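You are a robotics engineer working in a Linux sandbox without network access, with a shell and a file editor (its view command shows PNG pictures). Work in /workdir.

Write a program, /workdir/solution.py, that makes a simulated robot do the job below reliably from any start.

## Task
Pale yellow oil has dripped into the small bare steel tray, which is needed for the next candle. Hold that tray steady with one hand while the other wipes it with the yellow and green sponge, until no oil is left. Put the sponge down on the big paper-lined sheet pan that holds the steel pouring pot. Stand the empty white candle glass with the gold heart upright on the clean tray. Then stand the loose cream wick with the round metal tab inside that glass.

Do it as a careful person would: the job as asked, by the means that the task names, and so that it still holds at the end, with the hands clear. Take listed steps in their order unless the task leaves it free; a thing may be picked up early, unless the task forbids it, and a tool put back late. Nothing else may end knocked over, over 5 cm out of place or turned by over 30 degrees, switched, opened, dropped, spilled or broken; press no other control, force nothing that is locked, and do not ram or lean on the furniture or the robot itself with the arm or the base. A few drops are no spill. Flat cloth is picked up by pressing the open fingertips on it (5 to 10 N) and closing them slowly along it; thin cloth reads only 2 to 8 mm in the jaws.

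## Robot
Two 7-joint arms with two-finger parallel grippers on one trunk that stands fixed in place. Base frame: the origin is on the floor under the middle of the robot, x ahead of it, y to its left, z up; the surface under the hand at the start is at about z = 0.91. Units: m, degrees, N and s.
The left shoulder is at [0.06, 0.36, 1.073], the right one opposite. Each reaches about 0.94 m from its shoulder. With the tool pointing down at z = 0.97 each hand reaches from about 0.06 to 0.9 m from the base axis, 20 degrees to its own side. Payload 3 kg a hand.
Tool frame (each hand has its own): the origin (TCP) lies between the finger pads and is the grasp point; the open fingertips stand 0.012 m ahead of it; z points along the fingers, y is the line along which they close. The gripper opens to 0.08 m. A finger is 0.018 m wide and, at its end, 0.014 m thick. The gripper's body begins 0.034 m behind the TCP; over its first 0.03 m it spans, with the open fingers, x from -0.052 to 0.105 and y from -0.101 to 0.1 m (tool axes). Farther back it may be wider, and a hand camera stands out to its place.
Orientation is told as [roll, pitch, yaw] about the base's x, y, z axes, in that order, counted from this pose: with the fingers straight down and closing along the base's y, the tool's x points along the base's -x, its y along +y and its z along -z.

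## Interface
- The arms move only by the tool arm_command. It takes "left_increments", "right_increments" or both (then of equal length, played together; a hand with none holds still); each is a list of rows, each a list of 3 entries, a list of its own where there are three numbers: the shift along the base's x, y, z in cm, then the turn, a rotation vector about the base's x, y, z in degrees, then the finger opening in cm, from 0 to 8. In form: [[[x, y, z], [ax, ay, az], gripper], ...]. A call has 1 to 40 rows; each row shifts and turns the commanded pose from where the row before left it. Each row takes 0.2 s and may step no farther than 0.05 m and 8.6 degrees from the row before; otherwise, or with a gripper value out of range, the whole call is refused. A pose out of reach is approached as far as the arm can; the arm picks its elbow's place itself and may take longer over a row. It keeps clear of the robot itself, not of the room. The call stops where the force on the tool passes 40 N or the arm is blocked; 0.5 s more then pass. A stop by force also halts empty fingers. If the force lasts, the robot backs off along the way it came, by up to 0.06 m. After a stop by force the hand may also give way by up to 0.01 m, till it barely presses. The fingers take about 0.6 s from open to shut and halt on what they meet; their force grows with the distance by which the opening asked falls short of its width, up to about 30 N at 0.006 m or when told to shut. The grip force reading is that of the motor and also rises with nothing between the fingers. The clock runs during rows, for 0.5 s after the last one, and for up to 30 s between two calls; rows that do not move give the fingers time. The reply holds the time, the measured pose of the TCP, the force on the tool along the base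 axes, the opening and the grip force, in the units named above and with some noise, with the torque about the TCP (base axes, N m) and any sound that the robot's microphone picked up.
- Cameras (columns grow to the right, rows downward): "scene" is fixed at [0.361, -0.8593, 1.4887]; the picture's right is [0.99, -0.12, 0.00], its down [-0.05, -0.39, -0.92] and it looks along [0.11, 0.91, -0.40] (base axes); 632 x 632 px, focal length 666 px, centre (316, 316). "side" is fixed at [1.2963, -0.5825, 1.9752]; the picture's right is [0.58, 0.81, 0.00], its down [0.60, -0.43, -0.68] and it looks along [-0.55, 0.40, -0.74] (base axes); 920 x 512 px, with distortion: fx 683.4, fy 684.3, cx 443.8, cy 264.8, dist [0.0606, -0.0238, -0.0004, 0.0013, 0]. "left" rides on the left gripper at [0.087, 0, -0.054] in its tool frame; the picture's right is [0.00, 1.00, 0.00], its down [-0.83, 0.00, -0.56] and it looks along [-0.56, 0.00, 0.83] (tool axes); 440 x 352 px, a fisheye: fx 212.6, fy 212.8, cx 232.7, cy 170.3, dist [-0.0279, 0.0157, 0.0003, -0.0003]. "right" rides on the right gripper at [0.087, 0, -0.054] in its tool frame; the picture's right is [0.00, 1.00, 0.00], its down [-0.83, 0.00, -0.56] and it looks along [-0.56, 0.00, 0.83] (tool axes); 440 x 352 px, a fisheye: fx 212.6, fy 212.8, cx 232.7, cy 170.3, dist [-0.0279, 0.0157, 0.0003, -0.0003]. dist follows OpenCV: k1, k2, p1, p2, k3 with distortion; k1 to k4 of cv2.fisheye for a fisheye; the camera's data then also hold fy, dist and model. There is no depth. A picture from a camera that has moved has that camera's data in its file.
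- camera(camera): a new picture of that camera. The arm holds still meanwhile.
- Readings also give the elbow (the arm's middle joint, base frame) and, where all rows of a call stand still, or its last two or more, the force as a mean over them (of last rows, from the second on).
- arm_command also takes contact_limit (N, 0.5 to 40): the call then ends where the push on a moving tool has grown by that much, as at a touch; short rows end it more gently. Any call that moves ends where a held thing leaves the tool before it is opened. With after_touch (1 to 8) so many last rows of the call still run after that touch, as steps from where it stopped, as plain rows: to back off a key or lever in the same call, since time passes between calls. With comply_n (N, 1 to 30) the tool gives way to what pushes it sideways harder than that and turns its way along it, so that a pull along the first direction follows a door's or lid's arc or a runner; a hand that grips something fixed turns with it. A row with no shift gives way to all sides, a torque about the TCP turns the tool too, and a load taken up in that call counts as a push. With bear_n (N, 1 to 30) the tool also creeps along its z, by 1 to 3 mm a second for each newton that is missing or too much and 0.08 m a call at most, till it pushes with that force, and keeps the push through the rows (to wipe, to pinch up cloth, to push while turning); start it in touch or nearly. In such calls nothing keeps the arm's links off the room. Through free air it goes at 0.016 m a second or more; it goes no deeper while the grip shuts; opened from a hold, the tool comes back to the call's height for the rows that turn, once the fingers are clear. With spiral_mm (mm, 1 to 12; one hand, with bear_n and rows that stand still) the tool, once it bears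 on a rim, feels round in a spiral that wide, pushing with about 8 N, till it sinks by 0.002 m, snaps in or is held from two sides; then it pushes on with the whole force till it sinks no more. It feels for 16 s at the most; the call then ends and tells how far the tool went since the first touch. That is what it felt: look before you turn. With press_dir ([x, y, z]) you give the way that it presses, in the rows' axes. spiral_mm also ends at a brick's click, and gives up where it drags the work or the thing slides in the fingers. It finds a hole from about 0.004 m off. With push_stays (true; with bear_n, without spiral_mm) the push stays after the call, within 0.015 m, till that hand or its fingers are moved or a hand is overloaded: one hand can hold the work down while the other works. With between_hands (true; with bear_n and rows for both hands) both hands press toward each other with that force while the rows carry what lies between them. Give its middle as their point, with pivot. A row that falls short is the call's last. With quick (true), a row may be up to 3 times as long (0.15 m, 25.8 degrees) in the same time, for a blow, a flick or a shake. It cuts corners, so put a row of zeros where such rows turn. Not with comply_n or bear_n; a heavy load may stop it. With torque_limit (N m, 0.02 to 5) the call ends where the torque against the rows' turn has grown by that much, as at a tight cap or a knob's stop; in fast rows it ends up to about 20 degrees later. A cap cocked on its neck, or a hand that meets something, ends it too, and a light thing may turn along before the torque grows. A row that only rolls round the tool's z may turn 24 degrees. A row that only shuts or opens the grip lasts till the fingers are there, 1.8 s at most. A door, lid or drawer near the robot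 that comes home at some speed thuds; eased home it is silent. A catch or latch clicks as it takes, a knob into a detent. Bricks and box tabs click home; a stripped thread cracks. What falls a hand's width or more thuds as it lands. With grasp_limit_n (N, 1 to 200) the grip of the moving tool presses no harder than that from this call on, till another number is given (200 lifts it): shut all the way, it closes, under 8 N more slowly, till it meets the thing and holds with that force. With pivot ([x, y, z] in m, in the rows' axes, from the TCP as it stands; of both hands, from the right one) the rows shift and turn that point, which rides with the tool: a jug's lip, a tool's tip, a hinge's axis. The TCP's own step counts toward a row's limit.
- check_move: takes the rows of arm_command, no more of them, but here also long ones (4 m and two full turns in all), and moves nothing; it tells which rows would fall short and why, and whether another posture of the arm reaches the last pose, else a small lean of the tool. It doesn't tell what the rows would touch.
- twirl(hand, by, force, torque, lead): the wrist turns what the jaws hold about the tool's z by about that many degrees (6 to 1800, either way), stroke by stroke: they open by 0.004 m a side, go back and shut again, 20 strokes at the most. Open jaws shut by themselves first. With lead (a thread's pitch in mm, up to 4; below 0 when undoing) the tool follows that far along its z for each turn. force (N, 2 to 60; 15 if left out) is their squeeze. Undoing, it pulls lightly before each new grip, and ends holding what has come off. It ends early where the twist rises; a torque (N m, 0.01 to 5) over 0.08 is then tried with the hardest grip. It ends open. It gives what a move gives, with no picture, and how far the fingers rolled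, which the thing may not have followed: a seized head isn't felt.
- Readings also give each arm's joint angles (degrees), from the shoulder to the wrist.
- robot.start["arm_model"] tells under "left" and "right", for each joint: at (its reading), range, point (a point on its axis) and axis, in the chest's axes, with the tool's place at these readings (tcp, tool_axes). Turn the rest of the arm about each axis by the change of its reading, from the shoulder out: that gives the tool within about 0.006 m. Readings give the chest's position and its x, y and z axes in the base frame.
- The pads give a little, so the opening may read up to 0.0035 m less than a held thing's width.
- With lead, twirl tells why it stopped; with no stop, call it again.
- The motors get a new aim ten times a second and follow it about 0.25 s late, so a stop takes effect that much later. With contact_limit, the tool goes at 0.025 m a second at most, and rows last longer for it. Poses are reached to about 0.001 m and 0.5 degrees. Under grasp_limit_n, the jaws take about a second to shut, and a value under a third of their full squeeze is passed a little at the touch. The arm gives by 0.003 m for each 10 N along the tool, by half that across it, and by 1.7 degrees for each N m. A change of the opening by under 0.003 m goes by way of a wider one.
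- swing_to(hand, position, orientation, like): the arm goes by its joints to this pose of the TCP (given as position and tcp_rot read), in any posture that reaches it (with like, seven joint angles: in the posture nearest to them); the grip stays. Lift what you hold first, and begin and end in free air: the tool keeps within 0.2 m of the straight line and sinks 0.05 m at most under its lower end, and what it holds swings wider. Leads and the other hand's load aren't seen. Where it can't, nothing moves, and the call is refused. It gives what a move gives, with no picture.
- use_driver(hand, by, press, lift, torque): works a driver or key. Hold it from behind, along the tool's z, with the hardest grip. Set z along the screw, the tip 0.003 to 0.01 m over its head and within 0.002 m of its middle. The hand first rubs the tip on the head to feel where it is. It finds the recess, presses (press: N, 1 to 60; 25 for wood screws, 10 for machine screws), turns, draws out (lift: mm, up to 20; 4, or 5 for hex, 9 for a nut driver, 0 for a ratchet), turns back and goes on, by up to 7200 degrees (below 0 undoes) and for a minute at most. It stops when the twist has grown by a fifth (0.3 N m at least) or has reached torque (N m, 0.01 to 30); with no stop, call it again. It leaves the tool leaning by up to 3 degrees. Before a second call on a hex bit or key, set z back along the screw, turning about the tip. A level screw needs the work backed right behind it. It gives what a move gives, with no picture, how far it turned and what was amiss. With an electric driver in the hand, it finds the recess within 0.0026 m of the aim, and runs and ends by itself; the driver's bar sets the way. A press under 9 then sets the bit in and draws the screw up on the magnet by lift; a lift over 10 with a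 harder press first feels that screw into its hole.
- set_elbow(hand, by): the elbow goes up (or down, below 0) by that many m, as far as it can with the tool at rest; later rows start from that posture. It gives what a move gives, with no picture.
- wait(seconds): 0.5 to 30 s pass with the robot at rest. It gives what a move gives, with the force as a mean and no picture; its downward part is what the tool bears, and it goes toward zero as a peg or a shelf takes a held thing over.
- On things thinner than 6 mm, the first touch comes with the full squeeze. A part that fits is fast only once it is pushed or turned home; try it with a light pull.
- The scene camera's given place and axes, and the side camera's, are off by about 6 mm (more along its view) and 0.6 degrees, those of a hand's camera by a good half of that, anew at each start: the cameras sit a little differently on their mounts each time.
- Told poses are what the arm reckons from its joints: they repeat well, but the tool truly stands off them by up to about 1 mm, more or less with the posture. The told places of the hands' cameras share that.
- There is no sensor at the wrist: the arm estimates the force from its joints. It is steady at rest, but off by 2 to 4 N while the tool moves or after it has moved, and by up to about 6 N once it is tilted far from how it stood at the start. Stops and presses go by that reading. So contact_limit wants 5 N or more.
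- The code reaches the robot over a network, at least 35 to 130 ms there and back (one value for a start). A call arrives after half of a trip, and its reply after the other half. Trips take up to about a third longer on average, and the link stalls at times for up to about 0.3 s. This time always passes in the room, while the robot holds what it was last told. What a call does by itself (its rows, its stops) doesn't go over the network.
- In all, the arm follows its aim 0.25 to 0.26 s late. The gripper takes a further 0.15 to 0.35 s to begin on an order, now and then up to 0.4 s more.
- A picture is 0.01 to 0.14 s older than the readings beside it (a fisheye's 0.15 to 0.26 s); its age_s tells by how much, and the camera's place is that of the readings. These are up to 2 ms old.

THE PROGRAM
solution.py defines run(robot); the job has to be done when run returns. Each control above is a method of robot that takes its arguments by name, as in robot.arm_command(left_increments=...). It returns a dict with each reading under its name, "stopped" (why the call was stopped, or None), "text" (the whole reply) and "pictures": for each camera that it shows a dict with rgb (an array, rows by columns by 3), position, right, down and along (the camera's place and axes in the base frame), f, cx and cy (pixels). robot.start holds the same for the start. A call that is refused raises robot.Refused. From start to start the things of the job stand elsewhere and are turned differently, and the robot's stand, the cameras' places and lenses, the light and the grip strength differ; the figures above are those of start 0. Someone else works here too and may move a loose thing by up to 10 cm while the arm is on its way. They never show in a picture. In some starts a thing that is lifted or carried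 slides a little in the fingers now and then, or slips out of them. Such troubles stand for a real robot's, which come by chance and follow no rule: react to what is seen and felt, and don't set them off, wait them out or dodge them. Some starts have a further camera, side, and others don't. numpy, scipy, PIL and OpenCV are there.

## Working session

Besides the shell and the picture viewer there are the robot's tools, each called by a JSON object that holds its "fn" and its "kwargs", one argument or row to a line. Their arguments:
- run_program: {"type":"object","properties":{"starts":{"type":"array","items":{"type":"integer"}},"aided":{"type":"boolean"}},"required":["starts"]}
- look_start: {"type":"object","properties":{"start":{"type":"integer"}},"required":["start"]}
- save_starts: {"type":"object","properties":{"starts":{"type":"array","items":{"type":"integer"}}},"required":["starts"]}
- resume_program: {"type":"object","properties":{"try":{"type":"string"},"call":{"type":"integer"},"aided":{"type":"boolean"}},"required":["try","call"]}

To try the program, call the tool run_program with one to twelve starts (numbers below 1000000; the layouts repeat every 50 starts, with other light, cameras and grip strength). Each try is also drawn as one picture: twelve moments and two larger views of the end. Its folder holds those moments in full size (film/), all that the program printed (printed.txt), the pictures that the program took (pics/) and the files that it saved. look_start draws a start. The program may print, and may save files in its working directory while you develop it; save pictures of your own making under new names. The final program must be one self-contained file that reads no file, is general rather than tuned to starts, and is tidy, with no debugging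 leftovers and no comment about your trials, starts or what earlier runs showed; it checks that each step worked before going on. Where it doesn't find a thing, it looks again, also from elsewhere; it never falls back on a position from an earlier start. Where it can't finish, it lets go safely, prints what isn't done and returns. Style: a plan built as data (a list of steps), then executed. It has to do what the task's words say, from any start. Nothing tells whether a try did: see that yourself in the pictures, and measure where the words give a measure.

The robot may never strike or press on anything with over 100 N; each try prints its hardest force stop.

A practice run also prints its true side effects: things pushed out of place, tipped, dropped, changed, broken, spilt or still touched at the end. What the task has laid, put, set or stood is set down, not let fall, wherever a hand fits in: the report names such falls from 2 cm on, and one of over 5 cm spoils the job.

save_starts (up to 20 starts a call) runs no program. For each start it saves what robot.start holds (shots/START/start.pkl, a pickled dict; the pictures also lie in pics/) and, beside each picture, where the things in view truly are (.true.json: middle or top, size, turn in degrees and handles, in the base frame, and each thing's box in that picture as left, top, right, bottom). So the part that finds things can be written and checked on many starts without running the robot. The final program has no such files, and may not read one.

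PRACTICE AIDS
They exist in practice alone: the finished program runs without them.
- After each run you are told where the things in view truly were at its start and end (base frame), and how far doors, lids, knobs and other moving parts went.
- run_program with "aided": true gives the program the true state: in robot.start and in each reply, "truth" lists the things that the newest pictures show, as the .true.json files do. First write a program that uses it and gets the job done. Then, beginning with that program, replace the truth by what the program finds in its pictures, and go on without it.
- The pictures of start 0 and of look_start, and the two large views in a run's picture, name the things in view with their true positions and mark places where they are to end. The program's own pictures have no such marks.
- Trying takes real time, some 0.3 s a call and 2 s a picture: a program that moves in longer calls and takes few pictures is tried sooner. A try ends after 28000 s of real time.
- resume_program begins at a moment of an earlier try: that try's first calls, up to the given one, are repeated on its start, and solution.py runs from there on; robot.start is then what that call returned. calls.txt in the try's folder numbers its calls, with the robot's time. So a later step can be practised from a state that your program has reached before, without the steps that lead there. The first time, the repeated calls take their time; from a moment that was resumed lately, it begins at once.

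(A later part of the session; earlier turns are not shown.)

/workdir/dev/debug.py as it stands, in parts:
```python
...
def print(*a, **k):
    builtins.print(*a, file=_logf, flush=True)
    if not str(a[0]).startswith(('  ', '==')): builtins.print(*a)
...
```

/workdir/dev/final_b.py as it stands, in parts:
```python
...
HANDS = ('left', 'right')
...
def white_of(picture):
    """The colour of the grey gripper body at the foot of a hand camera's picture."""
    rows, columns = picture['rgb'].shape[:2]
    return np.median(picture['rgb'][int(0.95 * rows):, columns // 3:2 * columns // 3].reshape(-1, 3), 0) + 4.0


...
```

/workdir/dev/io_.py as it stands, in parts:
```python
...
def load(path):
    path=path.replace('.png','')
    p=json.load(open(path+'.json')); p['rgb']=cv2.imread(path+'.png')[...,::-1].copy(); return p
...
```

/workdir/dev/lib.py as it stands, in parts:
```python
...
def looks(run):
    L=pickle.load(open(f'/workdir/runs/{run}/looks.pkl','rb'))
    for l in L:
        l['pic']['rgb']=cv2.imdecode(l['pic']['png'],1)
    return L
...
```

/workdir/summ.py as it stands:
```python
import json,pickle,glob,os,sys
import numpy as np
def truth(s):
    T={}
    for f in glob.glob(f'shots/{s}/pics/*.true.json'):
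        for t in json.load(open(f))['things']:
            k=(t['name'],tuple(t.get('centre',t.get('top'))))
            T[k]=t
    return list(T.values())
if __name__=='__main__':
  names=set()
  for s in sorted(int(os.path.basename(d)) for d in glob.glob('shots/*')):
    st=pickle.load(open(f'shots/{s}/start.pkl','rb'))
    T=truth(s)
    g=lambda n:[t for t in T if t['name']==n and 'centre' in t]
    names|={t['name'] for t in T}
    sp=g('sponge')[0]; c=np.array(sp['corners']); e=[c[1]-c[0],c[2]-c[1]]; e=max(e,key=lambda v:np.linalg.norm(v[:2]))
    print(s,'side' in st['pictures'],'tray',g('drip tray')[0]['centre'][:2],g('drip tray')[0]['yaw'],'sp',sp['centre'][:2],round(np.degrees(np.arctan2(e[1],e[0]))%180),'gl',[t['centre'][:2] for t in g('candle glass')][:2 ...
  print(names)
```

```bash
cd /workdir; cat src/e_steps.py; cat dev/lib.py; cat build.sh; ls runs | tail -20; ls shots | wc -l
```

```text
# ---------------------------------------------------------------- what is known, and looking again

class Job:
    """The arms, and where each thing was last seen."""

    def __init__(self, robot):
        self.arms = Arms(robot)
        self.pan = self.tray = self.oil = self.sponge = self.glass = self.wick = None
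        self.pan_views = []
        self.wipe = None            # the Wipe that was chosen
        self.sponge_home = None     # where the sponge was first taken from
        self.glass_slide = 0.0      # how far the held glass has slid down in the fingers
        self.wick_pinch = None      # how far from its tab the wick was picked up
        self.held_wick = None       # the wick's frame as seen from the hand that has it

    def sponge_hand(self):
        return next((hand for hand in HANDS if self.arms.load[hand] == 'sponge'), None)

    def find_wick(self, views, area):
        rims = [rim_balls(self.pan, PAN_HALF - 0.011, TABLE_Z + 0.017, 0.02),
                rim_balls(self.tray, TRAY_HALF - 0.004, TABLE_Z + 0.008, 0.008)]
        return find_lying_wick(views, area, np.vstack(rims))


def lookouts(hand, near):
    """Poses to look from: over the place where the thing was last seen, then over the whole work area."""
    spots = [(0.44, 0.2 * SIDE[hand]), (0.66, 0.15 * SIDE[hand]), (0.66, -0.1 * SIDE[hand]), (0.44, -0.1 * SIDE[hand])]
    spots = spots if near is None else [near[:2]] + sorted(spots, key=lambda spot: length(near[:2] - spot))
    return [within_reach(hand, Pose([max(x - 0.02, 0.36), y, z], -turn * SIDE[hand], 5))
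            for z, turn in ((1.15, 10), (1.09, 50)) for x, y in spots]


def search(job, hand, what, find, near=None):
    """Looks from one place after another until find sees the thing."""
    for pose in lookouts(hand, near):
        job.arms.travel(hand, pose)
        found = find([job.arms.look(hand)], WORK_AREA)
        if found is not None:
            return found
    raise Trouble(f"the {what} can't be seen")


def close_in(job, hand, what, find, thing, grip, hover):
    """Hovers over the grip and looks again, until the thing lies where the hand expects it. Returns where."""
    if thing is None or what in job.arms.loose_at:
        thing = search(job, hand, what, find, job.arms.loose_at.get(what, job.pan))
        job.arms.loose_at.pop(what, None)
    for _ in range(5):
        expected = grip(thing)
        job.arms.travel(hand, within_reach(hand, expected.shifted(hover * UP)), height=1.04)
        thing = find([job.arms.look(hand)], around(expected.position, 0.2))
        if thing is None:
            thing = search(job, hand, what, find, expected.position)
        elif (length(grip(thing).position - expected.position) < 0.02
              and abs(wrap(grip(thing).angles[0] - expected.angles[0], 180)) < 15):
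            return thing
    raise Trouble(f"the {what} doesn't stay in one place")


# ---------------------------------------------------------------- the steps

def survey(job):
    arms = job.arms
    views = [arms.view(hand, arms.robot.start['pictures'][hand]) for hand in HANDS]
    job.pan, job.tray = find_pan(views), find_tray(views)
    if job.pan is None:
        job.pan = search(job, 'right', 'sheet pan', find_pan)
    if job.tray is None:
        job.tray = search(job, 'left', 'tray', find_tray)
    over_tray = Pose([max(job.tray[0] - 0.04, 0.36), job.tray[1] + 0.06, 1.16], -15)
    over_pan = Pose([job.pan[0] - 0.07, min(job.pan[1] - 0.04, job.tray[1] - 0.24), 1.13], 10)
    arms.travel('left', over_tray, within_reach('right', over_pan))
    close = [arms.look(hand) for hand in HANDS]
    job.pan_views = close[1:]
    job.glass = find_glass(close[1:], around(job.pan, 0.26))
    job.wick = job.find_wick(close[1:], around(job.pan, 0.26))
    job.sponge = find_sponge(close + views)
    tray = find_tray(close[:1], around(job.tray, 0.25))
    job.tray = job.tray if tray is None else tray
    job.oil = find_oil(close[:1] + views, job.tray)[0]
    if not len(job.oil):
        job.tray, job.oil = search(job, 'left', 'oil', find_oily_tray, job.tray)


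def find_oily_tray(views, area):
    tray = find_tray(views, area)
    oil = () if tray is None else find_oil(views, tray)[0]
    return (tray, oil) if len(oil) else None


def pick_up_sponge(job, hand, next_yaw=None):
    arms = job.arms
    if job.sponge_hand() == OTHER[hand]:
        lay_sponge(job, OTHER[hand], sponge_grip(OTHER[hand], job.sponge_home))
    if job.sponge_hand() == hand:
        return
    arms.opening[hand] = 0.08
    job.sponge = close_in(job, hand, 'sponge', find_sponge, job.sponge,
                          lambda sponge: sponge_grip(hand, sponge, next_yaw), 0.1)
    job.sponge_home = job.sponge if job.sponge_home is None else job.sponge_home
    yaw = arms.pose(hand).angles[0]
    grip = Pose(at_height(job.sponge, SPONGE_GRIP_Z), yaw + wrap(job.sponge[2] - yaw, 180), SPONGE_PITCH)
    arms.go(hand, grip.shifted(0.026 * UP), rest=0)
    if arms.feel(hand, grip, 7) and arms.pose(hand).position[2] > SPONGE_GRIP_Z + 0.006:
        raise Trouble('the fingers met something on their way round the sponge')
    arms.seize(hand, 'sponge', SPONGE_SQUEEZED)
    arms.go(hand, within_reach(hand, grip.shifted(0.05 * UP)), step=0.025, rest=0)


def lay_sponge(job, hand, rest):
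    arms = job.arms
    arms.travel(hand, within_reach(hand, rest.shifted(0.025 * UP)), height=1.04)
    arms.feel(hand, rest.at_height(SPONGE_GRIP_Z - 0.002), 5)
    job.sponge = np.r_[arms.pose(hand).position[:2], rest.angles[0]]
    arms.release(hand, 0.049, 0.057, 0.074)
    arms.go(hand, arms.pose(hand).backed(0.03), within_reach(hand, rest.shifted(0.1 * UP)), step=0.018)


def take_sponge(job):
    job.wipe = choose_wipe(job.tray, job.oil, job.sponge_hand())
    pick_up_sponge(job, job.wipe.hand, job.wipe.yaw)


def waiting_pose(job):
    """Where the sponge waits beside the tray, far enough off not to be mirrored in it."""
    hand = job.wipe.hand
    return Pose([np.clip(job.tray[0], 0.42, 0.48), job.tray[1] + 0.29 * SIDE[hand], 1.04], job.wipe.yaw, SPONGE_PITCH)


def inspect_tray(job):
    """The holding hand looks into the tray from two heights, and from other sides if glare hides the floor.

    Returns the oil, the share of the floor that could be judged, and whether the tray lay where it was expected.
    """
    arms, hand, hold = job.arms, OTHER[job.wipe.hand], job.wipe.hold
    inward = 0.05 * unit(at_height(job.tray, HOLD_Z) - hold.position)
    poses = [hold.shifted(0.17 * UP + inward), hold.shifted(0.09 * UP)]
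    views, known = [], job.tray
    for pose in sorted(poses, key=lambda pose: length(pose.position - arms.pose(hand).position)):
        arms.travel(hand, pose, waiting_pose(job), height=1.01)
        views.append(arms.look(hand))
    tray = find_tray(views, around(known, 0.26))
    last = find_tray(views[-1:], around(known, 0.26))
    if tray is None or last is None or length(last[:2] - tray[:2]) > 0.012:
        tray = search(job, hand, 'tray', find_tray, known) if last is None else last
        views = [arms.look(hand)]
    job.tray = np.r_[tray[:2], known[2] + wrap(tray[2] - known[2], 180)]
    oil, judged = find_oil(views, job.tray)
    over = at_height(job.tray, 1.09)
    yaws = easy_yaw(hand, over) + np.array([-125, -45, 45, 125])
    for yaw in sorted(yaws, key=lambda yaw: -abs(wrap(yaw - hold.angles[0]))):
        if judged < 0.85 and not len(oil):
            arms.travel(hand, Pose(over, yaw), waiting_pose(job), height=1.04)
            views.append(arms.look(hand))
            oil, judged = find_oil(views, job.tray)
    return oil, judged, length(job.tray[:2] - known[:2]) < 0.02 and abs(job.tray[2] - known[2]) < 10


def hold_tray(job):
    arms, hand = job.arms, OTHER[job.wipe.hand]
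    arms.opening[hand] = HOLD_OPENING
    for _ in range(3):
        oil, _, in_place = inspect_tray(job)
        job.oil = oil if len(oil) else job.oil
        job.wipe = choose_wipe(job.tray, job.oil, job.wipe.hand)
        if job.wipe.hand == hand:
            raise Trouble('as the tray lies now, the hands have to change parts')
        if in_place:
            break
    hold = job.wipe.hold
    arms.travel(hand, hold.shifted(0.018 * UP), waiting_pose(job), height=0.98)
    if job.wipe.crowded:
        arms.lower_elbow(hand, 0.07)
    if not arms.feel(hand, hold.shifted(-0.007 * UP), 5) or arms.pose(hand).position[2] > HOLD_Z + 0.006:
        raise Trouble("the fingers didn't come down on the tray's floor")
    arms.go(hand, rest=6, bear_n=12, push_stays=True, press_dir=[0, 0, -1])


def wipe_tray(job):
    arms, wipe = job.arms, job.wipe
    poses = [Pose(point, wipe.yaw, SPONGE_PITCH)
             for point in placed(job.tray, raised(wipe_strokes(wipe), SPONGE_GRIP_Z))]
    outward = 0.04 * unit(at_height(poses[0].position - wipe.hold.position, 0))
    job.sponge = np.r_[poses[0].position[:2], wipe.yaw]
    arms.go(wipe.hand, poses[0].shifted(outward + 0.05 * UP), poses[0].shifted(0.02 * UP), step=0.03, rest=0)
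    arms.feel(wipe.hand, poses[0].shifted(-0.003 * UP), 5)
    bear = dict(bear_n=6, press_dir=[0, 0, -1])
    arms.go(wipe.hand, rest=5, **bear)
    for part in (poses[1:5], poses[5:10], poses[10:14], poses[14:]):       # a stroke ends early at the other arm
        z = max(arms.pose(wipe.hand).position[2], SPONGE_GRIP_Z - 0.002)
        arms.go(wipe.hand, *(pose.at_height(z) for pose in part), step=0.014, rest=0, slack=0.06, **bear)
    arms.go(wipe.hand, poses[-1].shifted(0.03 * UP), poses[-1].shifted(outward + 0.06 * UP), step=0.03, rest=0)


def check_tray_clean(job):
    oil, judged, _ = inspect_tray(job)
    if len(oil):
        job.oil = oil
        raise Trouble('oil is still to be seen in the tray')
    if judged < 0.7:
        raise Trouble("glare hides too much of the tray's floor")


def put_sponge_on_pan(job):
    arms = job.arms
    posts = [] if job.glass is None else [glass_post(job.glass)]
    for hand in (job.sponge_hand() or 'right', 'right'):
        rest = sponge_rest(hand, job.pan_views, job.pan, job.wick, posts)
        if rest is not None:
            break
    else:
        arms.travel('right', lookouts('right', job.pan - [0.08, 0.08, 0])[0], height=1.04)
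        job.pan_views = [arms.look('right')]
        raise Trouble('no bare paper is to be seen for the sponge')
    pick_up_sponge(job, hand, rest.angles[0])
    job.sponge = np.r_[rest.position[:2], rest.angles[0]]
    arms.travel(hand, within_reach(hand, rest.shifted(0.12 * UP)), height=1.04)
    view = arms.look(hand)
    under = placed(job.sponge, filled(SPONGE_HALF - 0.004, FLOOR_Z, 0.003))[None]
    if (view.read(view.paper, under) < -0.5).mean() > 0.02:
        job.pan_views = job.pan_views + [view, view]
        raise Trouble('something lies where the sponge was to go')
    lay_sponge(job, hand, rest)


def check_sponge_on_pan(job):
    hand = min(HANDS, key=lambda hand: length(job.arms.pose(hand).position[:2] - job.sponge[:2]))
    sponge = find_sponge([job.arms.look(hand)], around(job.sponge, 0.2))
    job.sponge = search(job, 'right', 'sponge', find_sponge, job.sponge) if sponge is None else sponge
    if not lies_within(placed(job.sponge, outline(SPONGE_HALF, 0)), job.pan, PAPER_HALF + 0.012):
        raise Trouble("the sponge doesn't lie on the pan's paper")


def lies_within(points, flat, half):
    offsets = np.atleast_2d(points)[:, :2] - flat[:2]
    return all((np.abs(offsets @ heading(flat[2] + 90 * k)[:2]) <= half[k]).all() for k in (0, 1))


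def lift_glass(job):
    """The right hand pinches the glass's wall and lifts it. Returns how far it slid down in the fingers."""
    arms = job.arms
    arms.opening['right'] = 0.034
    job.glass = close_in(job, 'right', 'glass', find_glass, job.glass, glass_grip, 0.098)
    grip = glass_grip(job.glass)
    arms.go('right', grip.shifted(0.044 * UP), rest=0)
    if arms.feel('right', grip) and arms.pose('right').position[2] > GLASS_GRIP_Z + 0.008:
        raise Trouble("the fingers met something on their way round the glass's wall")
    arms.seize('right', 'glass')
    seated = glass_hang(arms.look('right'), job.glass, arms.pose('right').position[2])
    arms.go('right', grip.shifted(0.045 * UP), step=0.015)
    return glass_hang(arms.look('right'), job.glass, arms.pose('right').position[2]) - seated


def set_glass_down(job, place):
    arms = job.arms
    if not arms.feel('right', place.shifted(-0.008 * UP)):
        raise Trouble("the glass didn't meet anything to stand on")
    arms.release('right', 0.009, 0.034)
    arms.go('right', place.shifted(0.05 * UP), place.shifted(0.118 * UP), step=0.02)


def take_glass(job):
    """A glass that has slid far is set down and gripped anew."""
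    if job.arms.load['right'] == 'glass':
        return
    for grips_left in (2, 1, 0):
        job.glass_slide = np.clip(lift_glass(job), 0, 0.025)
        if job.glass_slide < 0.009 or not grips_left:
            return
        print('the glass has slid in the fingers and is gripped anew')
        set_glass_down(job, glass_grip(job.glass))


def watch_tray(job):
    """The left hand looks at the tray from beside it. Tells whether the tray lay where it was expected."""
    arms, known = job.arms, job.tray
    for aside, yaw in ((0, -80), (-0.08, -62), (0.14, -104)):
        pose = Pose([max(known[0] - 0.02 + aside, 0.3), known[1] + 0.32, 1.16], yaw, -12)
        arms.go('left', *arms.route('left', pose))
        tray = find_tray([arms.look('left')], around(known, 0.28))
        if tray is not None:
            if length(tray[:2] - known[:2]) < 0.015 and abs(wrap(tray[2] - known[2], 180)) < 8:
                return True
            job.tray = tray
            return False
    raise Trouble("the tray can't be seen")


def stand_glass_on_tray(job):
    """The glass is drawn back from its neighbours, clears the pan's rim with room to slide, and goes on low."""
    arms = job.arms
    start, low = arms.pose('right'), GLASS_GRIP_Z + job.glass_slide + 0.04
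    if start.position[0] > job.pan[0] - 0.1:
        drawn = start.shifted([-0.09, 0, 0]).at_height(low + 0.02)
        place = glass_grip(job.tray).at_height(low + 0.02)
        past_rim = Pose((drawn.position + place.position) / 2, *(drawn.angles + place.angles) / 2)
        arms.go('right', start.at_height(low + 0.02), drawn, past_rim, place.at_height(low), step=0.02, rest=0)
    for _ in range(3):
        place = glass_grip(job.tray)
        arms.go('right', place.at_height(low), step=0.02)
        if watch_tray(job):
            break
    job.glass = job.tray[:2]
    set_glass_down(job, place)


def check_glass_on_tray(job):
    glass = find_glass([job.arms.look('right')], around(job.glass, 0.15))
    job.glass = search(job, 'right', 'glass', find_glass, job.glass) if glass is None else glass
    watch_tray(job)
    if not lies_within(job.glass, job.tray, TRAY_FLOOR_HALF - GLASS_RADIUS + 0.008):
        raise Trouble("the glass doesn't stand on the tray's floor")


def look_into_glass(job):
    """The left hand looks from two sides, above a standing wick's tip. Returns the wick's frame, or None."""
    arms = job.arms
    for _ in range(2):
        over = Pose(at_height(job.glass, 1.125), bearing(at_height(job.glass, 0) - SHOULDER['left']))
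        views = []
        for aside in (-0.045, 0.045):
            arms.travel('left', over.shifted(over.axes @ [-0.015, aside, 0]), height=1.11)
            views.append(arms.look('left'))
        glass = find_glass(views, around(job.glass, 0.15))
        if glass is None:
            raise Trouble("the glass can't be seen on the tray")
        job.glass, moved = glass, length(glass - job.glass)
        if moved < 0.025:
            break
    return find_wick_in_glass(views, job.glass)


def pinch_tip(job, wick):
    """The left hand takes the wick by its tip, and tries a little to either side if it closes on nothing."""
    arms = job.arms
    for miss in (0, 0.011, -0.011):
        grip = tip_grip(wick).shifted(miss * wick.axes[:, 1])
        arms.go('left', grip.backed(0.04), grip, step=0.016)
        if arms.closes_on('left', 'wick'):
            job.held_wick = relative(wick, tip_grip(wick))
            return
    arms.go('left', grip.backed(0.05), step=0.016)
    raise Trouble("the left hand didn't get hold of the wick's tip")


def take_wick_out_of_glass(job):
    """A wick that has got loose may lean in the glass. The left hand then lifts it out."""
    arms = job.arms
    wick = look_into_glass(job) if 'wick' in arms.loose_at else None
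    if wick is not None:
        arms.opening['left'] = 0.04
        arms.travel('left', tip_grip(wick).backed(0.06), height=1.12)
        pinch_tip(job, wick)
        del arms.loose_at['wick']
        arms.go('left', arms.pose('left').shifted(0.125 * UP), step=0.018, rest=0)


def reach_round_wick(job, along, opening):
    """Lowers the right hand's fingers round the lying wick at this place. Tells whether they had room."""
    arms = job.arms
    arms.opening['right'] = opening
    job.wick = close_in(job, 'right', 'wick', job.find_wick, job.wick, lambda wick: wick_grip(wick, along), 0.11)
    grip = wick_grip(job.wick, along)
    if gap_to_posts(arm_balls('right', grip, opening), [glass_post(job.glass)]) < 0:
        return False
    arms.go('right', grip.shifted(0.036 * UP), step=0.03, rest=0)
    arms.feel('right', grip.shifted(-0.008 * UP), 5)
    return arms.pose('right').position[2] < WICK_GRIP_Z + 0.005


def take_wick(job):
    arms = job.arms
    if 'wick' in arms.load.values():
        return
    job.wick_pinch = next((along for along, opening in WICK_PINCHES if reach_round_wick(job, along, opening)), None)
    if job.wick_pinch is None:
        raise Trouble('there is no room for the fingers round the wick')
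    grip = wick_grip(job.wick, job.wick_pinch)
    arms.go('right', grip.at_height(arms.pose('right').position[2] + 0.0005), rest=0)
    arms.seize('right', 'wick')
    job.held_wick = relative(job.wick, grip)
    arms.go('right', within_reach('right', grip.shifted(0.05 * UP)), step=0.017, rest=0)


def hand_wick_over(job):
    """The left hand looks at the offered wick from two sides, then takes it by the tip."""
    arms = job.arms
    if arms.load['left'] == 'wick':
        return
    offer = offering_pose(job.held_wick)
    ready = tip_grip(carried(job.held_wick, offer)).backed(0.05)
    aside = 0.05 * ready.axes[:, 1]
    arms.opening['left'] = 0.04
    arms.travel('right', offer, ready.backed(0.05).shifted(0.03 * UP), height=1.04, step=0.03)
    views = []
    for pose in (ready.shifted(aside), ready.shifted(-aside)):
        arms.go('left', pose, step=0.035)
        views.append(arms.look('left'))
    wick = carried(job.held_wick, arms.pose('right'))
    pinch_tip(job, refit_wick(views, wick, job.wick_pinch, [5, 2, 10])
              or refit_wick(views, wick, job.wick_pinch, [18, 3, 15]) or wick)
    arms.release('right', 0.03)
    arms.go('right', arms.pose('right').backed(0.05), step=0.017, rest=0)
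    arms.opening['right'] = 0.08


def sees_held_wick(job, view, turn):
    """Tells whether the view shows the wick in the left hand, turned by about so much at most, and notes how."""
    hand = job.arms.pose('left')
    wick = refit_wick([view], carried(job.held_wick, hand), WICK_TIP_GRIP, turn)
    job.held_wick = job.held_wick if wick is None else relative(wick, hand)
    return wick is not None


def hang_wick(job, height, *turns):
    """Hangs the wick upright with its tab at this height over the glass's middle, as the left camera sees both."""
    arms = job.arms
    for _ in range(4):
        arms.go('left', standing_pose(job.held_wick, at_height(job.glass, height)), step=0.018)
        view = arms.look('left')
        if not any(sees_held_wick(job, view, turn) for turn in turns):
            raise Trouble("the wick isn't seen hanging from the fingers as it should")
        glass = find_glass([view], around(job.glass, 0.14))
        if glass is None:
            raise Trouble("the glass can't be seen under the wick")
        job.glass, moved = glass, length(glass - job.glass)
        if moved < 0.012 and lean_of(carried(job.held_wick, arms.pose('left'))) < 3:
            return


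def hang_wick_over_glass(job):
    """The left camera can't judge a twist or a lean toward itself well, so the right one looks from the side."""
    arms, height = job.arms, FLOOR_Z + GLASS_HEIGHT + 0.025
    ready = standing_pose(job.held_wick, at_height(job.glass, height) - [0, 0.08, 0])
    aside = Pose(at_height(job.glass, 1.1) - [0, 0.27, 0], 85, -50)
    arms.travel('left', ready, aside, height=ready.position[2], step=0.025)
    hang_wick(job, height, [3, 2, 3], [15, 12, 10])
    arms.go('right', aside.at(at_height(job.glass, 1.07) - [0, 0.12, 0]))
    sees_held_wick(job, arms.look('right'), [4, 0.3, 12])
    arms.go('right', aside, rest=0)


def stand_wick_in_glass(job):
    arms, floor = job.arms, FLOOR_Z + GLASS_FOOT + 0.001
    hang_wick(job, floor + 0.018, [0.5, 1, 1])
    tilted = Frame(job.held_wick.position, job.held_wick.axes @ turned(WICK_SET_BACK))
    pose = standing_pose(tilted, at_height(job.glass, floor))
    arms.go('left', pose.shifted(0.009 * UP))
    if not arms.feel_lightly('left', pose.shifted(-0.016 * UP)):
        raise Trouble("the wick's tab didn't meet the glass's floor")
    arms.release('left', *np.arange(0.0055, 0.044, 0.0037))
    arms.loose_at['wick'] = arms.pose('left').position
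    arms.go('left', arms.pose('left').backed(0.05), step=0.015, rest=0)


def check_wick_in_glass(job):
    wick = look_into_glass(job)
    if wick is None or lean_of(wick) > 10:
        raise Trouble("the wick isn't seen standing in the glass")


def put_back(job):
    """What is still held is lowered where it was taken from until it touches, and let go."""
    arms = job.arms
    for hand in HANDS:
        if arms.load[hand] is not None:
            place = arms.taken_at[hand]
            arms.travel(hand, within_reach(hand, place.shifted(0.03 * UP)), height=1.04, step=0.02)
            arms.feel(hand, place.at_height(TABLE_Z + 0.012), 5)
            arms.release(hand, arms.width(hand) + 0.006, min(arms.width(hand) + 0.03, 0.08))
            arms.go(hand, within_reach(hand, arms.pose(hand).backed(0.06)), step=0.018)


def clear_hands(job):
    job.arms.travel('left', PARK['left'], height=1.13)


# ---------------------------------------------------------------- the plan

Stage = namedtuple('Stage', 'aim steps tries')

PLAN = [
    Stage('find the things', [survey], 2),
    Stage('wipe the oil out of the tray', [take_sponge, hold_tray, wipe_tray, check_tray_clean], 4),
    Stage('put the sponge down on the sheet pan', [put_sponge_on_pan, check_sponge_on_pan], 4),
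    Stage('stand the glass on the tray', [take_glass, stand_glass_on_tray, check_glass_on_tray], 5),
    Stage('stand the wick in the glass', [take_wick_out_of_glass, take_wick, hand_wick_over, hang_wick_over_glass,
                                          stand_wick_in_glass, check_wick_in_glass], 6),
]
ENDING = Stage('let go and take the hands away', [put_back, clear_hands], 3)


def carry_out(job, stage):
    """Runs the stage's steps in order, from the first again after any trouble. Tells whether they all worked."""
    for _ in range(stage.tries):
        try:
            for step in stage.steps:
                step(job)
            return True
        except (Trouble, job.arms.robot.Refused) as trouble:
            print(f'{stage.aim}: {trouble}')
            job.arms.rise()
    return False


def run(robot):
    job = Job(robot)
    undone = list(PLAN)
    while undone and carry_out(job, undone[0]):
        undone.pop(0)
    if not carry_out(job, ENDING):
        undone.append(ENDING)
    print('Not done: ' + '; '.join(stage.aim for stage in undone) if undone else 'Done.')
import sys,glob,time,json,os; sys.path[:0]=['/workdir','/workdir/dev']
from summ import truth; from io_ import load; from mont import mont
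for f in sorted(glob.glob('/workdir/src/[a-d]_*.py')): exec(compile(open(f).read(),f,'exec'))
def thing(T,name): return [t for t in T if t['name']==name and 'centre' in t]
def spyaw(sp):
    k=np.array(sp['corners']); return bearing(max([k[1]-k[0],k[2]-k[1]],key=lambda v:length(v[:2])))
import pickle
def start_views(s):
    S=pickle.load(open(f'/workdir/shots/{s}/start.pkl','rb')); V={}
    P={h:Pose(S[h+'_position'],*S[h+'_tcp_rot'][::-1]) for h in HANDS}
    for h in HANDS:
        f=finger_balls(0.08); f[:,:3]=P[h].position+f[:,:3]@P[h].axes.T
        V[h]=View(S['pictures'][h],white_of(S['pictures'][h]),np.vstack([f,arm_balls(OTHER[h],P[OTHER[h]],0.08)])); V[h].rgb=S['pictures'][h]['rgb']
    return V
def show(layer): return ((np.clip(layer,-1,1)+1)*127).astype(np.uint8)
def run_view(run,name,start=None):
    p=load(f'/workdir/runs/{run}/pics/{name}'); h=name.split('_')[1]
    w=white_of(load(f"/workdir/runs/{start or run}/pics/000_{h}"))
    v=View(p,w); v.rgb=p['rgb']; return v
def draw_wick(v,w,im=None,col=(255,0,0)):
    im=v.rgb[...,::-1].copy() if im is None else im
    if w is None: return im
    for q in v.project(np.vstack([w.position+wick_shape(np.linspace(0,WICK_LENGTH,12))@w.axes.T,w.position+TAB_RADIUS*heading(np.arange(0,360,45))@w.axes.T])): cv2.circle(im,tuple(np.rint(q).astype(int)),1,col,-1)
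    return im
def looks(run):
    L=pickle.load(open(f'/workdir/runs/{run}/looks.pkl','rb'))
    for l in L:
        l['pic']['rgb']=cv2.imdecode(l['pic']['png'],1)
    return L
class FakeRobot:
    pass
def arms_of(l):
    a=Arms.__new__(Arms); a.readings=l['readings']; a.white=l['white']; a.load=l['load']; a.opening=l['opening']; return a
def lview(l):
    v=arms_of(l).view(l['hand'],l['pic']); v.rgb=l['pic']['rgb']; return v
def ltruth(l,name):
    return thing(l['pic'].get('truth') or l['readings'].get('truth') or [],name)
#!/bin/bash
cd /workdir
if [ "$1" = final ]; then cat src/[a-e]_*.py | grep -vE '^\s+(re)?fi(nd|t)_[a-z_]+\.(fit|stain) = ' > solution.py; else cat src/[a-e]_*.py dev/debug.py $1 > solution.py; fi
python -c "import solution" && wc -l solution.py
043_start34
044_start34
045_start34
046_start30
047_start30
048_start34
049_start30
050_start30
051_start34
052_start34
053_start34
054_start34
055_start103
055_start108
055_start116
055_start121
055_start125
055_start134
055_start80
055_start84
30
```

```bash
cd /workdir/dev; cat debug.py; cat > /tmp/w1.py <<'E'
import sys; sys.path.insert(0,'/workdir/dev')
from lib import *
ims=[]
for s in (116,134,84):
    row=[]
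    for h in HANDS:
        p=load(f'/workdir/runs/055_start{s}/pics/000_{h}')
        print(s,h,white_of(p))
        row.append(p['rgb'])
    L=looks(f'055_start{s}')
    for h in HANDS:
        print('  ',h,[white_of(l['pic']).astype(int).tolist() for l in L if l['hand']==h][:12])
        row.append([l for l in L if l['hand']==h][0]['pic']['rgb'])
    ims.append(np.hstack(row))
cv2.imwrite('/tmp/m.png',np.vstack(ims)[...,::-1])
E
python /tmp/w1.py
```

```text
# ---- development logging
import pickle, traceback, builtins
_logf = open('log.txt', 'w')
def print(*a, **k):
    builtins.print(*a, file=_logf, flush=True)
    if not str(a[0]).startswith(('  ', '==')): builtins.print(*a)
LOG = dict(step='', looks=[], job=None, n=0)
def _r(v, k=3): return np.round(np.asarray(v, float), k).tolist()
def _truth(T):
    out = []
    for t in T or []:
        if 'centre' in t and t['name'] in ('sponge', 'drip tray', 'tabbed wick', 'candle glass'):
            out.append('%s%s y%s t%s' % (t['name'].split()[-1][:2], t['centre'], t.get('yaw', t.get('top_z')), t.get('tilt', '')))
    return ' '.join(out)
_play0 = Arms._play
def _play(self, tracks, rest, **o):
    try:
        return _play0(self, tracks, rest, **o)
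    finally:
        L = self.readings
        for h, tr in tracks.items():
            if len(tr) > 1 or len(tracks) == 1:
                print('   %6.1f %s n%d' % (L['time_s'], h[0], len(tr) - 1), L[h + '_position'], _r(self.pose(h).angles, 0), 'e%.1f' % (1000 * length(self.pose(h).position - tr[-1].position)),
                      'F', L[h + '_wrist_force'], 'w', L[h + '_grip_width'], L[h + '_finger_force'], 'q', [int(q) for q in L[h + '_joint angles']], list(o)[:1] or '', (L['stopped'] or '').replace('the force on the tool changed by as much as was asked','touch').replace("; the commanded pose now lies on the row's line",''),
                      [l for l in L['text'].split('\n') if 'sound' in l] or '')
Arms._play = _play
_view0 = Arms.view
def _view(self, hand, picture):
    v = _view0(self, hand, picture); v.n = len(LOG['looks'])
    p = {k: x for k, x in picture.items() if k != 'rgb'}; p['png'] = cv2.imencode('.png', picture['rgb'])[1]
    j = LOG['job']
    LOG['looks'].append(dict(hand=hand, pic=p, step=LOG['step'], load=dict(self.load), white=self.white, opening=dict(self.opening),
        readings={k: x for k, x in self.readings.items() if k not in ('pictures', 'arm_model')},
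        job={k: (tuple(x) if isinstance(x, Frame) else x) for k, x in vars(j).items() if k in ('pan', 'tray', 'sponge', 'glass', 'wick', 'held_wick')}))
    return v
Arms.view = _view
def _show(x):
    if isinstance(x, Frame) and LOG['step'][:4] in ('hand', 'hang', 'stan'): return 'z%s' % _r(x.axes[:, 2], 3)
    if isinstance(x, Frame): return 'tab%s z%s x%s mid%s' % (_r(x.position, 4), _r(x.axes[:, 2], 2), _r(x.axes[:, 0], 2), _r(x.position + x.axes @ [0.004, 0, 0.0755], 4))
    if isinstance(x, tuple): return ' '.join(str(_show(y)) for y in x)
    if isinstance(x, np.ndarray): return _r(x, 4) if x.ndim == 1 else '%d pts %s' % (len(x), _r(x.mean(0)) if len(x) else '')
    return x if x is None else round(x, 3)
def _logged(name, fitter):
    f = globals()[name]
    def g(views, *a, **k):
        out = f(views, *a, **k); globals()[name].__dict__.update(f.__dict__)
        fit = getattr(globals().get(fitter), 'fit', '')
        print('  >', name, [v.n for v in views], _show(out), 'fit', _r(fit, 2) if not isinstance(fit, str) else '', (' T' + str([(t['centre'], t['tilt']) for t in LOG['looks'][-1]['readings'].get('truth') or [] if t['name'] == 'tabbed wick'])) if name == 'refit_wick' else '')
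        return out
    globals()[name] = g
for _n, _f in (('find_sponge', 'find_pattern'), ('find_tray', 'find_pattern'), ('find_pan', 'find_pattern'), ('find_oil', ''), ('find_glass', 'find_glass'), ('find_lying_wick', 'find_lying_wick'), ('refit_wick', 'refit_wick'), ('find_wick_in_glass', 'find_wick_in_glass')):
    _logged(_n, _f)
def _step(f):
    def g(job):
        LOG['step'] = f.__name__; print('== %s t=%.1f' % (f.__name__, job.arms.readings['time_s']), _truth(job.arms.readings.get('truth'))); return f(job)
    return g
PLAN = [s._replace(steps=[_step(f) for f in s.steps]) for s in PLAN]
ENDING = ENDING._replace(steps=[_step(f) for f in ENDING.steps])
_init0 = Job.__init__
def _init(self, robot): _init0(self, robot); LOG['job'] = self
Job.__init__ = _init
_run0 = run
def run(robot):
    try: _run0(robot)
    except Exception: print(traceback.format_exc())
    finally:
        print('END t', LOG['job'].arms.readings['time_s']); pickle.dump(LOG['looks'], open('looks.pkl', 'wb'))
_hang1 = glass_hang
def glass_hang(*a):
    d = _hang1(*a); print('  > glass_hang', round(d, 3)); return d
116 left [176. 173. 171.]
116 right [162. 141. 127.]
   left [[176, 173, 171], [199, 197, 195], [176, 159, 153]]
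   right [[162, 141, 127], [166, 141, 127], [148, 123, 114], [129, 109, 102], [140, 119, 111], [142, 118, 109], [130, 111, 104], [129, 110, 103], [173, 151, 139], [184, 160, 148], [173, 151, 139], [180, 157, 144]]
134 left [157. 109.  91.]
134 right [155. 148. 144.]
   left [[157, 109, 91], [141, 121, 110], [156, 145, 132], [158, 145, 134], [172, 164, 154], [201, 196, 188], [196, 191, 184]]
   right [[155, 148, 144], [163, 149, 142], [155, 128, 114], [153, 128, 115], [155, 127, 113], [155, 130, 117], [182, 171, 166], [189, 177, 172]]
84 left [198. 195. 184.]
84 right [182. 180. 180.]
   left [[198, 195, 184], [199, 196, 186], [177, 157, 142], [190, 173, 155], [184, 167, 149], [182, 168, 158], [192, 177, 166], [186, 171, 161], [183, 145, 118], [160, 130, 108], [190, 187, 178], [186, 181, 171]]
   right [[182, 180, 180], [180, 171, 168], [156, 130, 118], [150, 129, 117], [160, 131, 117], [157, 134, 122], [157, 143, 135], [167, 154, 146], [150, 138, 131], [155, 147, 146], [168, 159, 156], [138, 111, 100]]
```

View /tmp/m.png

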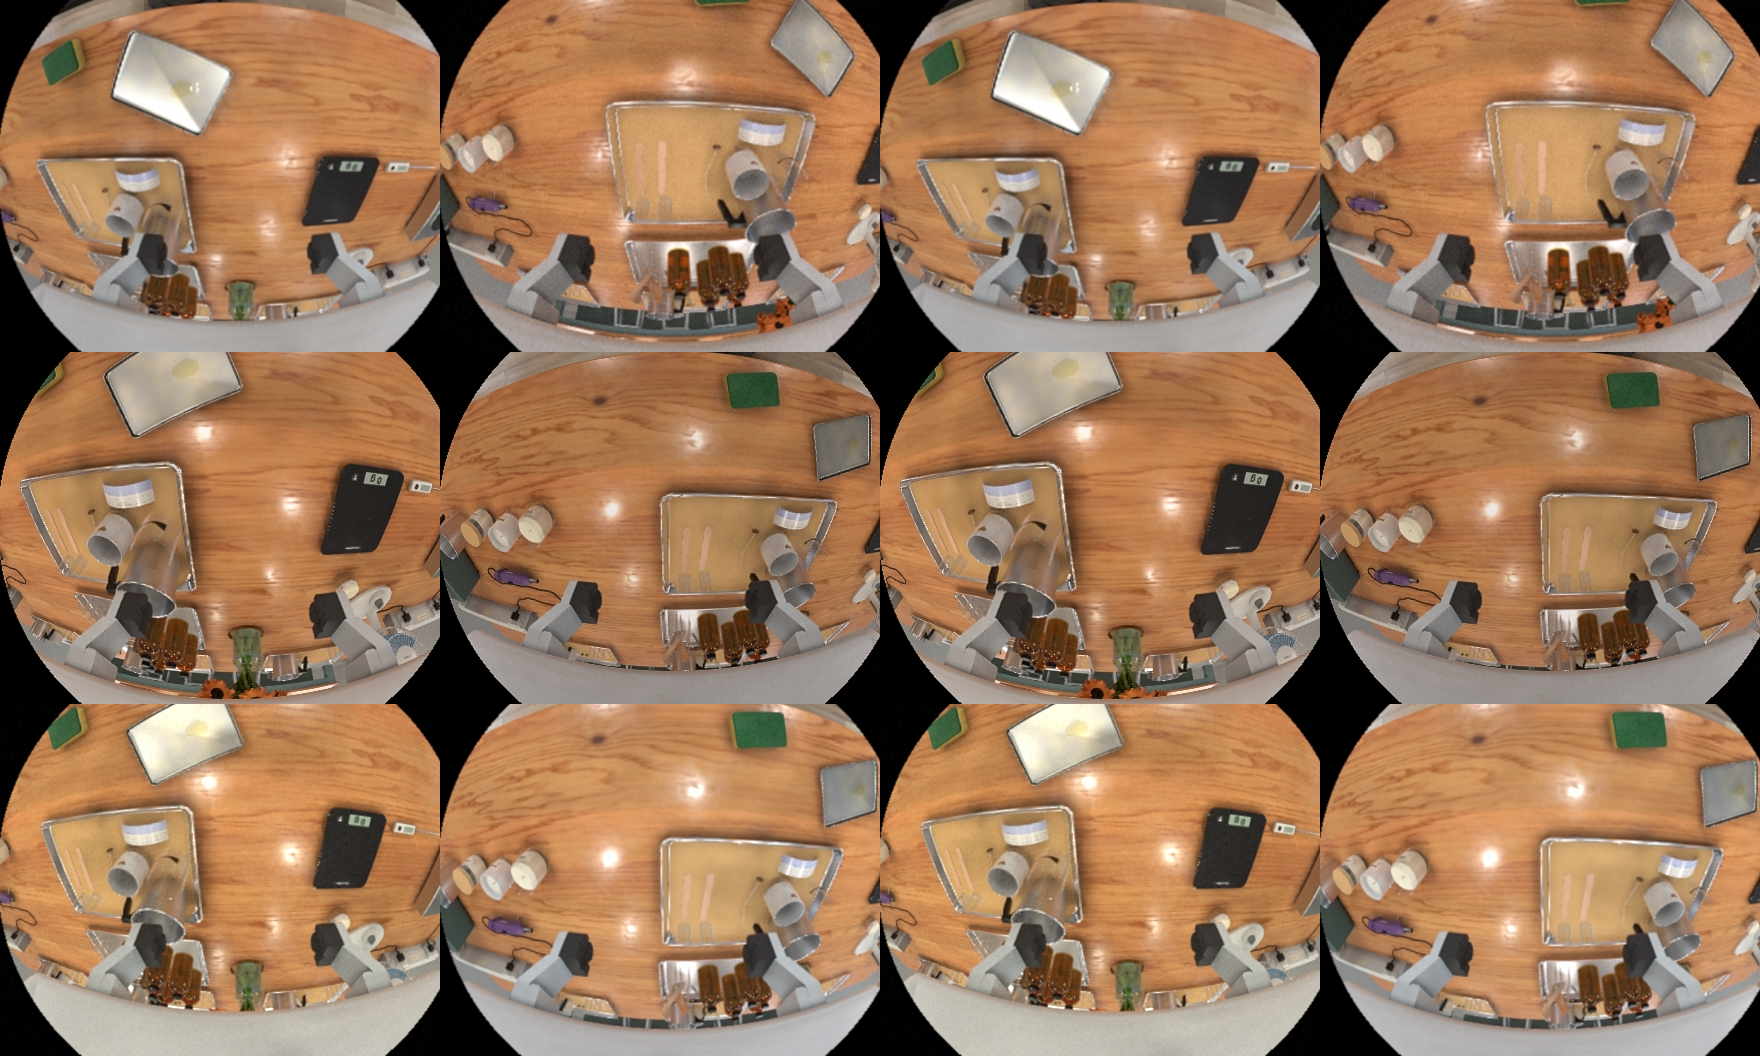

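{"fn": "save_starts", "kwargs": {
  "starts": [100,101,102,103,104,105,106,107,108,109,110,111,112,113,114,115,116,117,118,119]
}}

```text
shots/100: start.pkl, pics/000_scene.true.json, pics/000_right.true.json, pics/000_left.true.json, pics/000_side.true.json
shots/101: start.pkl, pics/000_scene.true.json, pics/000_right.true.json, pics/000_left.true.json, pics/000_side.true.json
shots/102: start.pkl, pics/000_scene.true.json, pics/000_right.true.json, pics/000_left.true.json, pics/000_side.true.json
shots/103: start.pkl, pics/000_scene.true.json, pics/000_right.true.json, pics/000_left.true.json, pics/000_side.true.json
shots/104: start.pkl, pics/000_scene.true.json, pics/000_right.true.json, pics/000_left.true.json, pics/000_side.true.json
shots/105: start.pkl, pics/000_scene.true.json, pics/000_right.true.json, pics/000_left.true.json, pics/000_side.true.json
shots/106: start.pkl, pics/000_scene.true.json, pics/000_right.true.json, pics/000_left.true.json, pics/000_side.true.json
shots/107: start.pkl, pics/000_scene.true.json, pics/000_right.true.json, pics/000_left.true.json, pics/000_side.true.json
shots/108: start.pkl, pics/000_scene.true.json, pics/000_right.true.json, pics/000_left.true.json, pics/000_side.true.json
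shots/109: start.pkl, pics/000_scene.true.json, pics/000_right.true.json, pics/000_left.true.json, pics/000_side.true.json
shots/110: start.pkl, pics/000_scene.true.json, pics/000_right.true.json, pics/000_left.true.json, pics/000_side.true.json
shots/111: start.pkl, pics/000_scene.true.json, pics/000_right.true.json, pics/000_left.true.json, pics/000_side.true.json
shots/112: start.pkl, pics/000_scene.true.json, pics/000_right.true.json, pics/000_left.true.json, pics/000_side.true.json
shots/113: start.pkl, pics/000_scene.true.json, pics/000_right.true.json, pics/000_left.true.json, pics/000_side.true.json
shots/114: start.pkl, pics/000_scene.true.json, pics/000_right.true.json, pics/000_left.true.json, pics/000_side.true.json
shots/115: start.pkl, pics/000_scene.true.json, pics/000_right.true.json, pics/000_left.true.json, pics/000_side.true.json
shots/116: start.pkl, pics/000_scene.true.json, pics/000_right.true.json, pics/000_left.true.json, pics/000_side.true.json
shots/117: start.pkl, pics/000_scene.true.json, pics/000_right.true.json, pics/000_left.true.json, pics/000_side.true.json
shots/118: start.pkl, pics/000_scene.true.json, pics/000_right.true.json, pics/000_left.true.json, pics/000_side.true.json
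shots/119: start.pkl, pics/000_scene.true.json, pics/000_right.true.json, pics/000_left.true.json, pics/000_side.true.json
```

{"fn": "save_starts", "kwargs": {
  "starts": [120,121,122,123,124,125,126,127,128,129,130,131,132,133,134,135,150,151,152,153]
}}

```text
shots/120: start.pkl, pics/000_scene.true.json, pics/000_right.true.json, pics/000_left.true.json, pics/000_side.true.json
shots/121: start.pkl, pics/000_scene.true.json, pics/000_right.true.json, pics/000_left.true.json, pics/000_side.true.json
shots/122: start.pkl, pics/000_scene.true.json, pics/000_right.true.json, pics/000_left.true.json, pics/000_side.true.json
shots/123: start.pkl, pics/000_scene.true.json, pics/000_right.true.json, pics/000_left.true.json, pics/000_side.true.json
shots/124: start.pkl, pics/000_scene.true.json, pics/000_right.true.json, pics/000_left.true.json, pics/000_side.true.json
shots/125: start.pkl, pics/000_scene.true.json, pics/000_right.true.json, pics/000_left.true.json, pics/000_side.true.json
shots/126: start.pkl, pics/000_scene.true.json, pics/000_right.true.json, pics/000_left.true.json, pics/000_side.true.json
shots/127: start.pkl, pics/000_scene.true.json, pics/000_right.true.json, pics/000_left.true.json, pics/000_side.true.json
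shots/128: start.pkl, pics/000_scene.true.json, pics/000_right.true.json, pics/000_left.true.json, pics/000_side.true.json
shots/129: start.pkl, pics/000_scene.true.json, pics/000_right.true.json, pics/000_left.true.json, pics/000_side.true.json
shots/130: start.pkl, pics/000_scene.true.json, pics/000_right.true.json, pics/000_left.true.json, pics/000_side.true.json
shots/131: start.pkl, pics/000_scene.true.json, pics/000_right.true.json, pics/000_left.true.json, pics/000_side.true.json
shots/132: start.pkl, pics/000_scene.true.json, pics/000_right.true.json, pics/000_left.true.json, pics/000_side.true.json
shots/133: start.pkl, pics/000_scene.true.json, pics/000_right.true.json, pics/000_left.true.json, pics/000_side.true.json
shots/134: start.pkl, pics/000_scene.true.json, pics/000_right.true.json, pics/000_left.true.json, pics/000_side.true.json
shots/135: start.pkl, pics/000_scene.true.json, pics/000_right.true.json, pics/000_left.true.json, pics/000_side.true.json
shots/150: start.pkl, pics/000_scene.true.json, pics/000_right.true.json, pics/000_left.true.json, pics/000_side.true.json
shots/151: start.pkl, pics/000_scene.true.json, pics/000_right.true.json, pics/000_left.true.json, pics/000_side.true.json
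shots/152: start.pkl, pics/000_scene.true.json, pics/000_right.true.json, pics/000_left.true.json, pics/000_side.true.json
shots/153: start.pkl, pics/000_scene.true.json, pics/000_right.true.json, pics/000_left.true.json, pics/000_side.true.json
```

{"fn": "save_starts", "kwargs": {
  "starts": [154,155,156,157,158,159,160,161,162,163,164,165,166,167,168,169,170,171,172,173]
}}

```text
shots/154: start.pkl, pics/000_scene.true.json, pics/000_right.true.json, pics/000_left.true.json, pics/000_side.true.json
shots/155: start.pkl, pics/000_scene.true.json, pics/000_right.true.json, pics/000_left.true.json, pics/000_side.true.json
shots/156: start.pkl, pics/000_scene.true.json, pics/000_right.true.json, pics/000_left.true.json, pics/000_side.true.json
shots/157: start.pkl, pics/000_scene.true.json, pics/000_right.true.json, pics/000_left.true.json, pics/000_side.true.json
shots/158: start.pkl, pics/000_scene.true.json, pics/000_right.true.json, pics/000_left.true.json, pics/000_side.true.json
shots/159: start.pkl, pics/000_scene.true.json, pics/000_right.true.json, pics/000_left.true.json, pics/000_side.true.json
shots/160: start.pkl, pics/000_scene.true.json, pics/000_right.true.json, pics/000_left.true.json, pics/000_side.true.json
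shots/161: start.pkl, pics/000_scene.true.json, pics/000_right.true.json, pics/000_left.true.json, pics/000_side.true.json
shots/162: start.pkl, pics/000_scene.true.json, pics/000_right.true.json, pics/000_left.true.json, pics/000_side.true.json
shots/163: start.pkl, pics/000_scene.true.json, pics/000_right.true.json, pics/000_left.true.json, pics/000_side.true.json
shots/164: start.pkl, pics/000_scene.true.json, pics/000_right.true.json, pics/000_left.true.json, pics/000_side.true.json
shots/165: start.pkl, pics/000_scene.true.json, pics/000_right.true.json, pics/000_left.true.json, pics/000_side.true.json
shots/166: start.pkl, pics/000_scene.true.json, pics/000_right.true.json, pics/000_left.true.json, pics/000_side.true.json
shots/167: start.pkl, pics/000_scene.true.json, pics/000_right.true.json, pics/000_left.true.json, pics/000_side.true.json
shots/168: start.pkl, pics/000_scene.true.json, pics/000_right.true.json, pics/000_left.true.json, pics/000_side.true.json
shots/169: start.pkl, pics/000_scene.true.json, pics/000_right.true.json, pics/000_left.true.json, pics/000_side.true.json
shots/170: start.pkl, pics/000_scene.true.json, pics/000_right.true.json, pics/000_left.true.json, pics/000_side.true.json
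shots/171: start.pkl, pics/000_scene.true.json, pics/000_right.true.json, pics/000_left.true.json, pics/000_side.true.json
shots/172: start.pkl, pics/000_scene.true.json, pics/000_right.true.json, pics/000_left.true.json, pics/000_side.true.json
shots/173: start.pkl, pics/000_scene.true.json, pics/000_right.true.json, pics/000_left.true.json, pics/000_side.true.json
```

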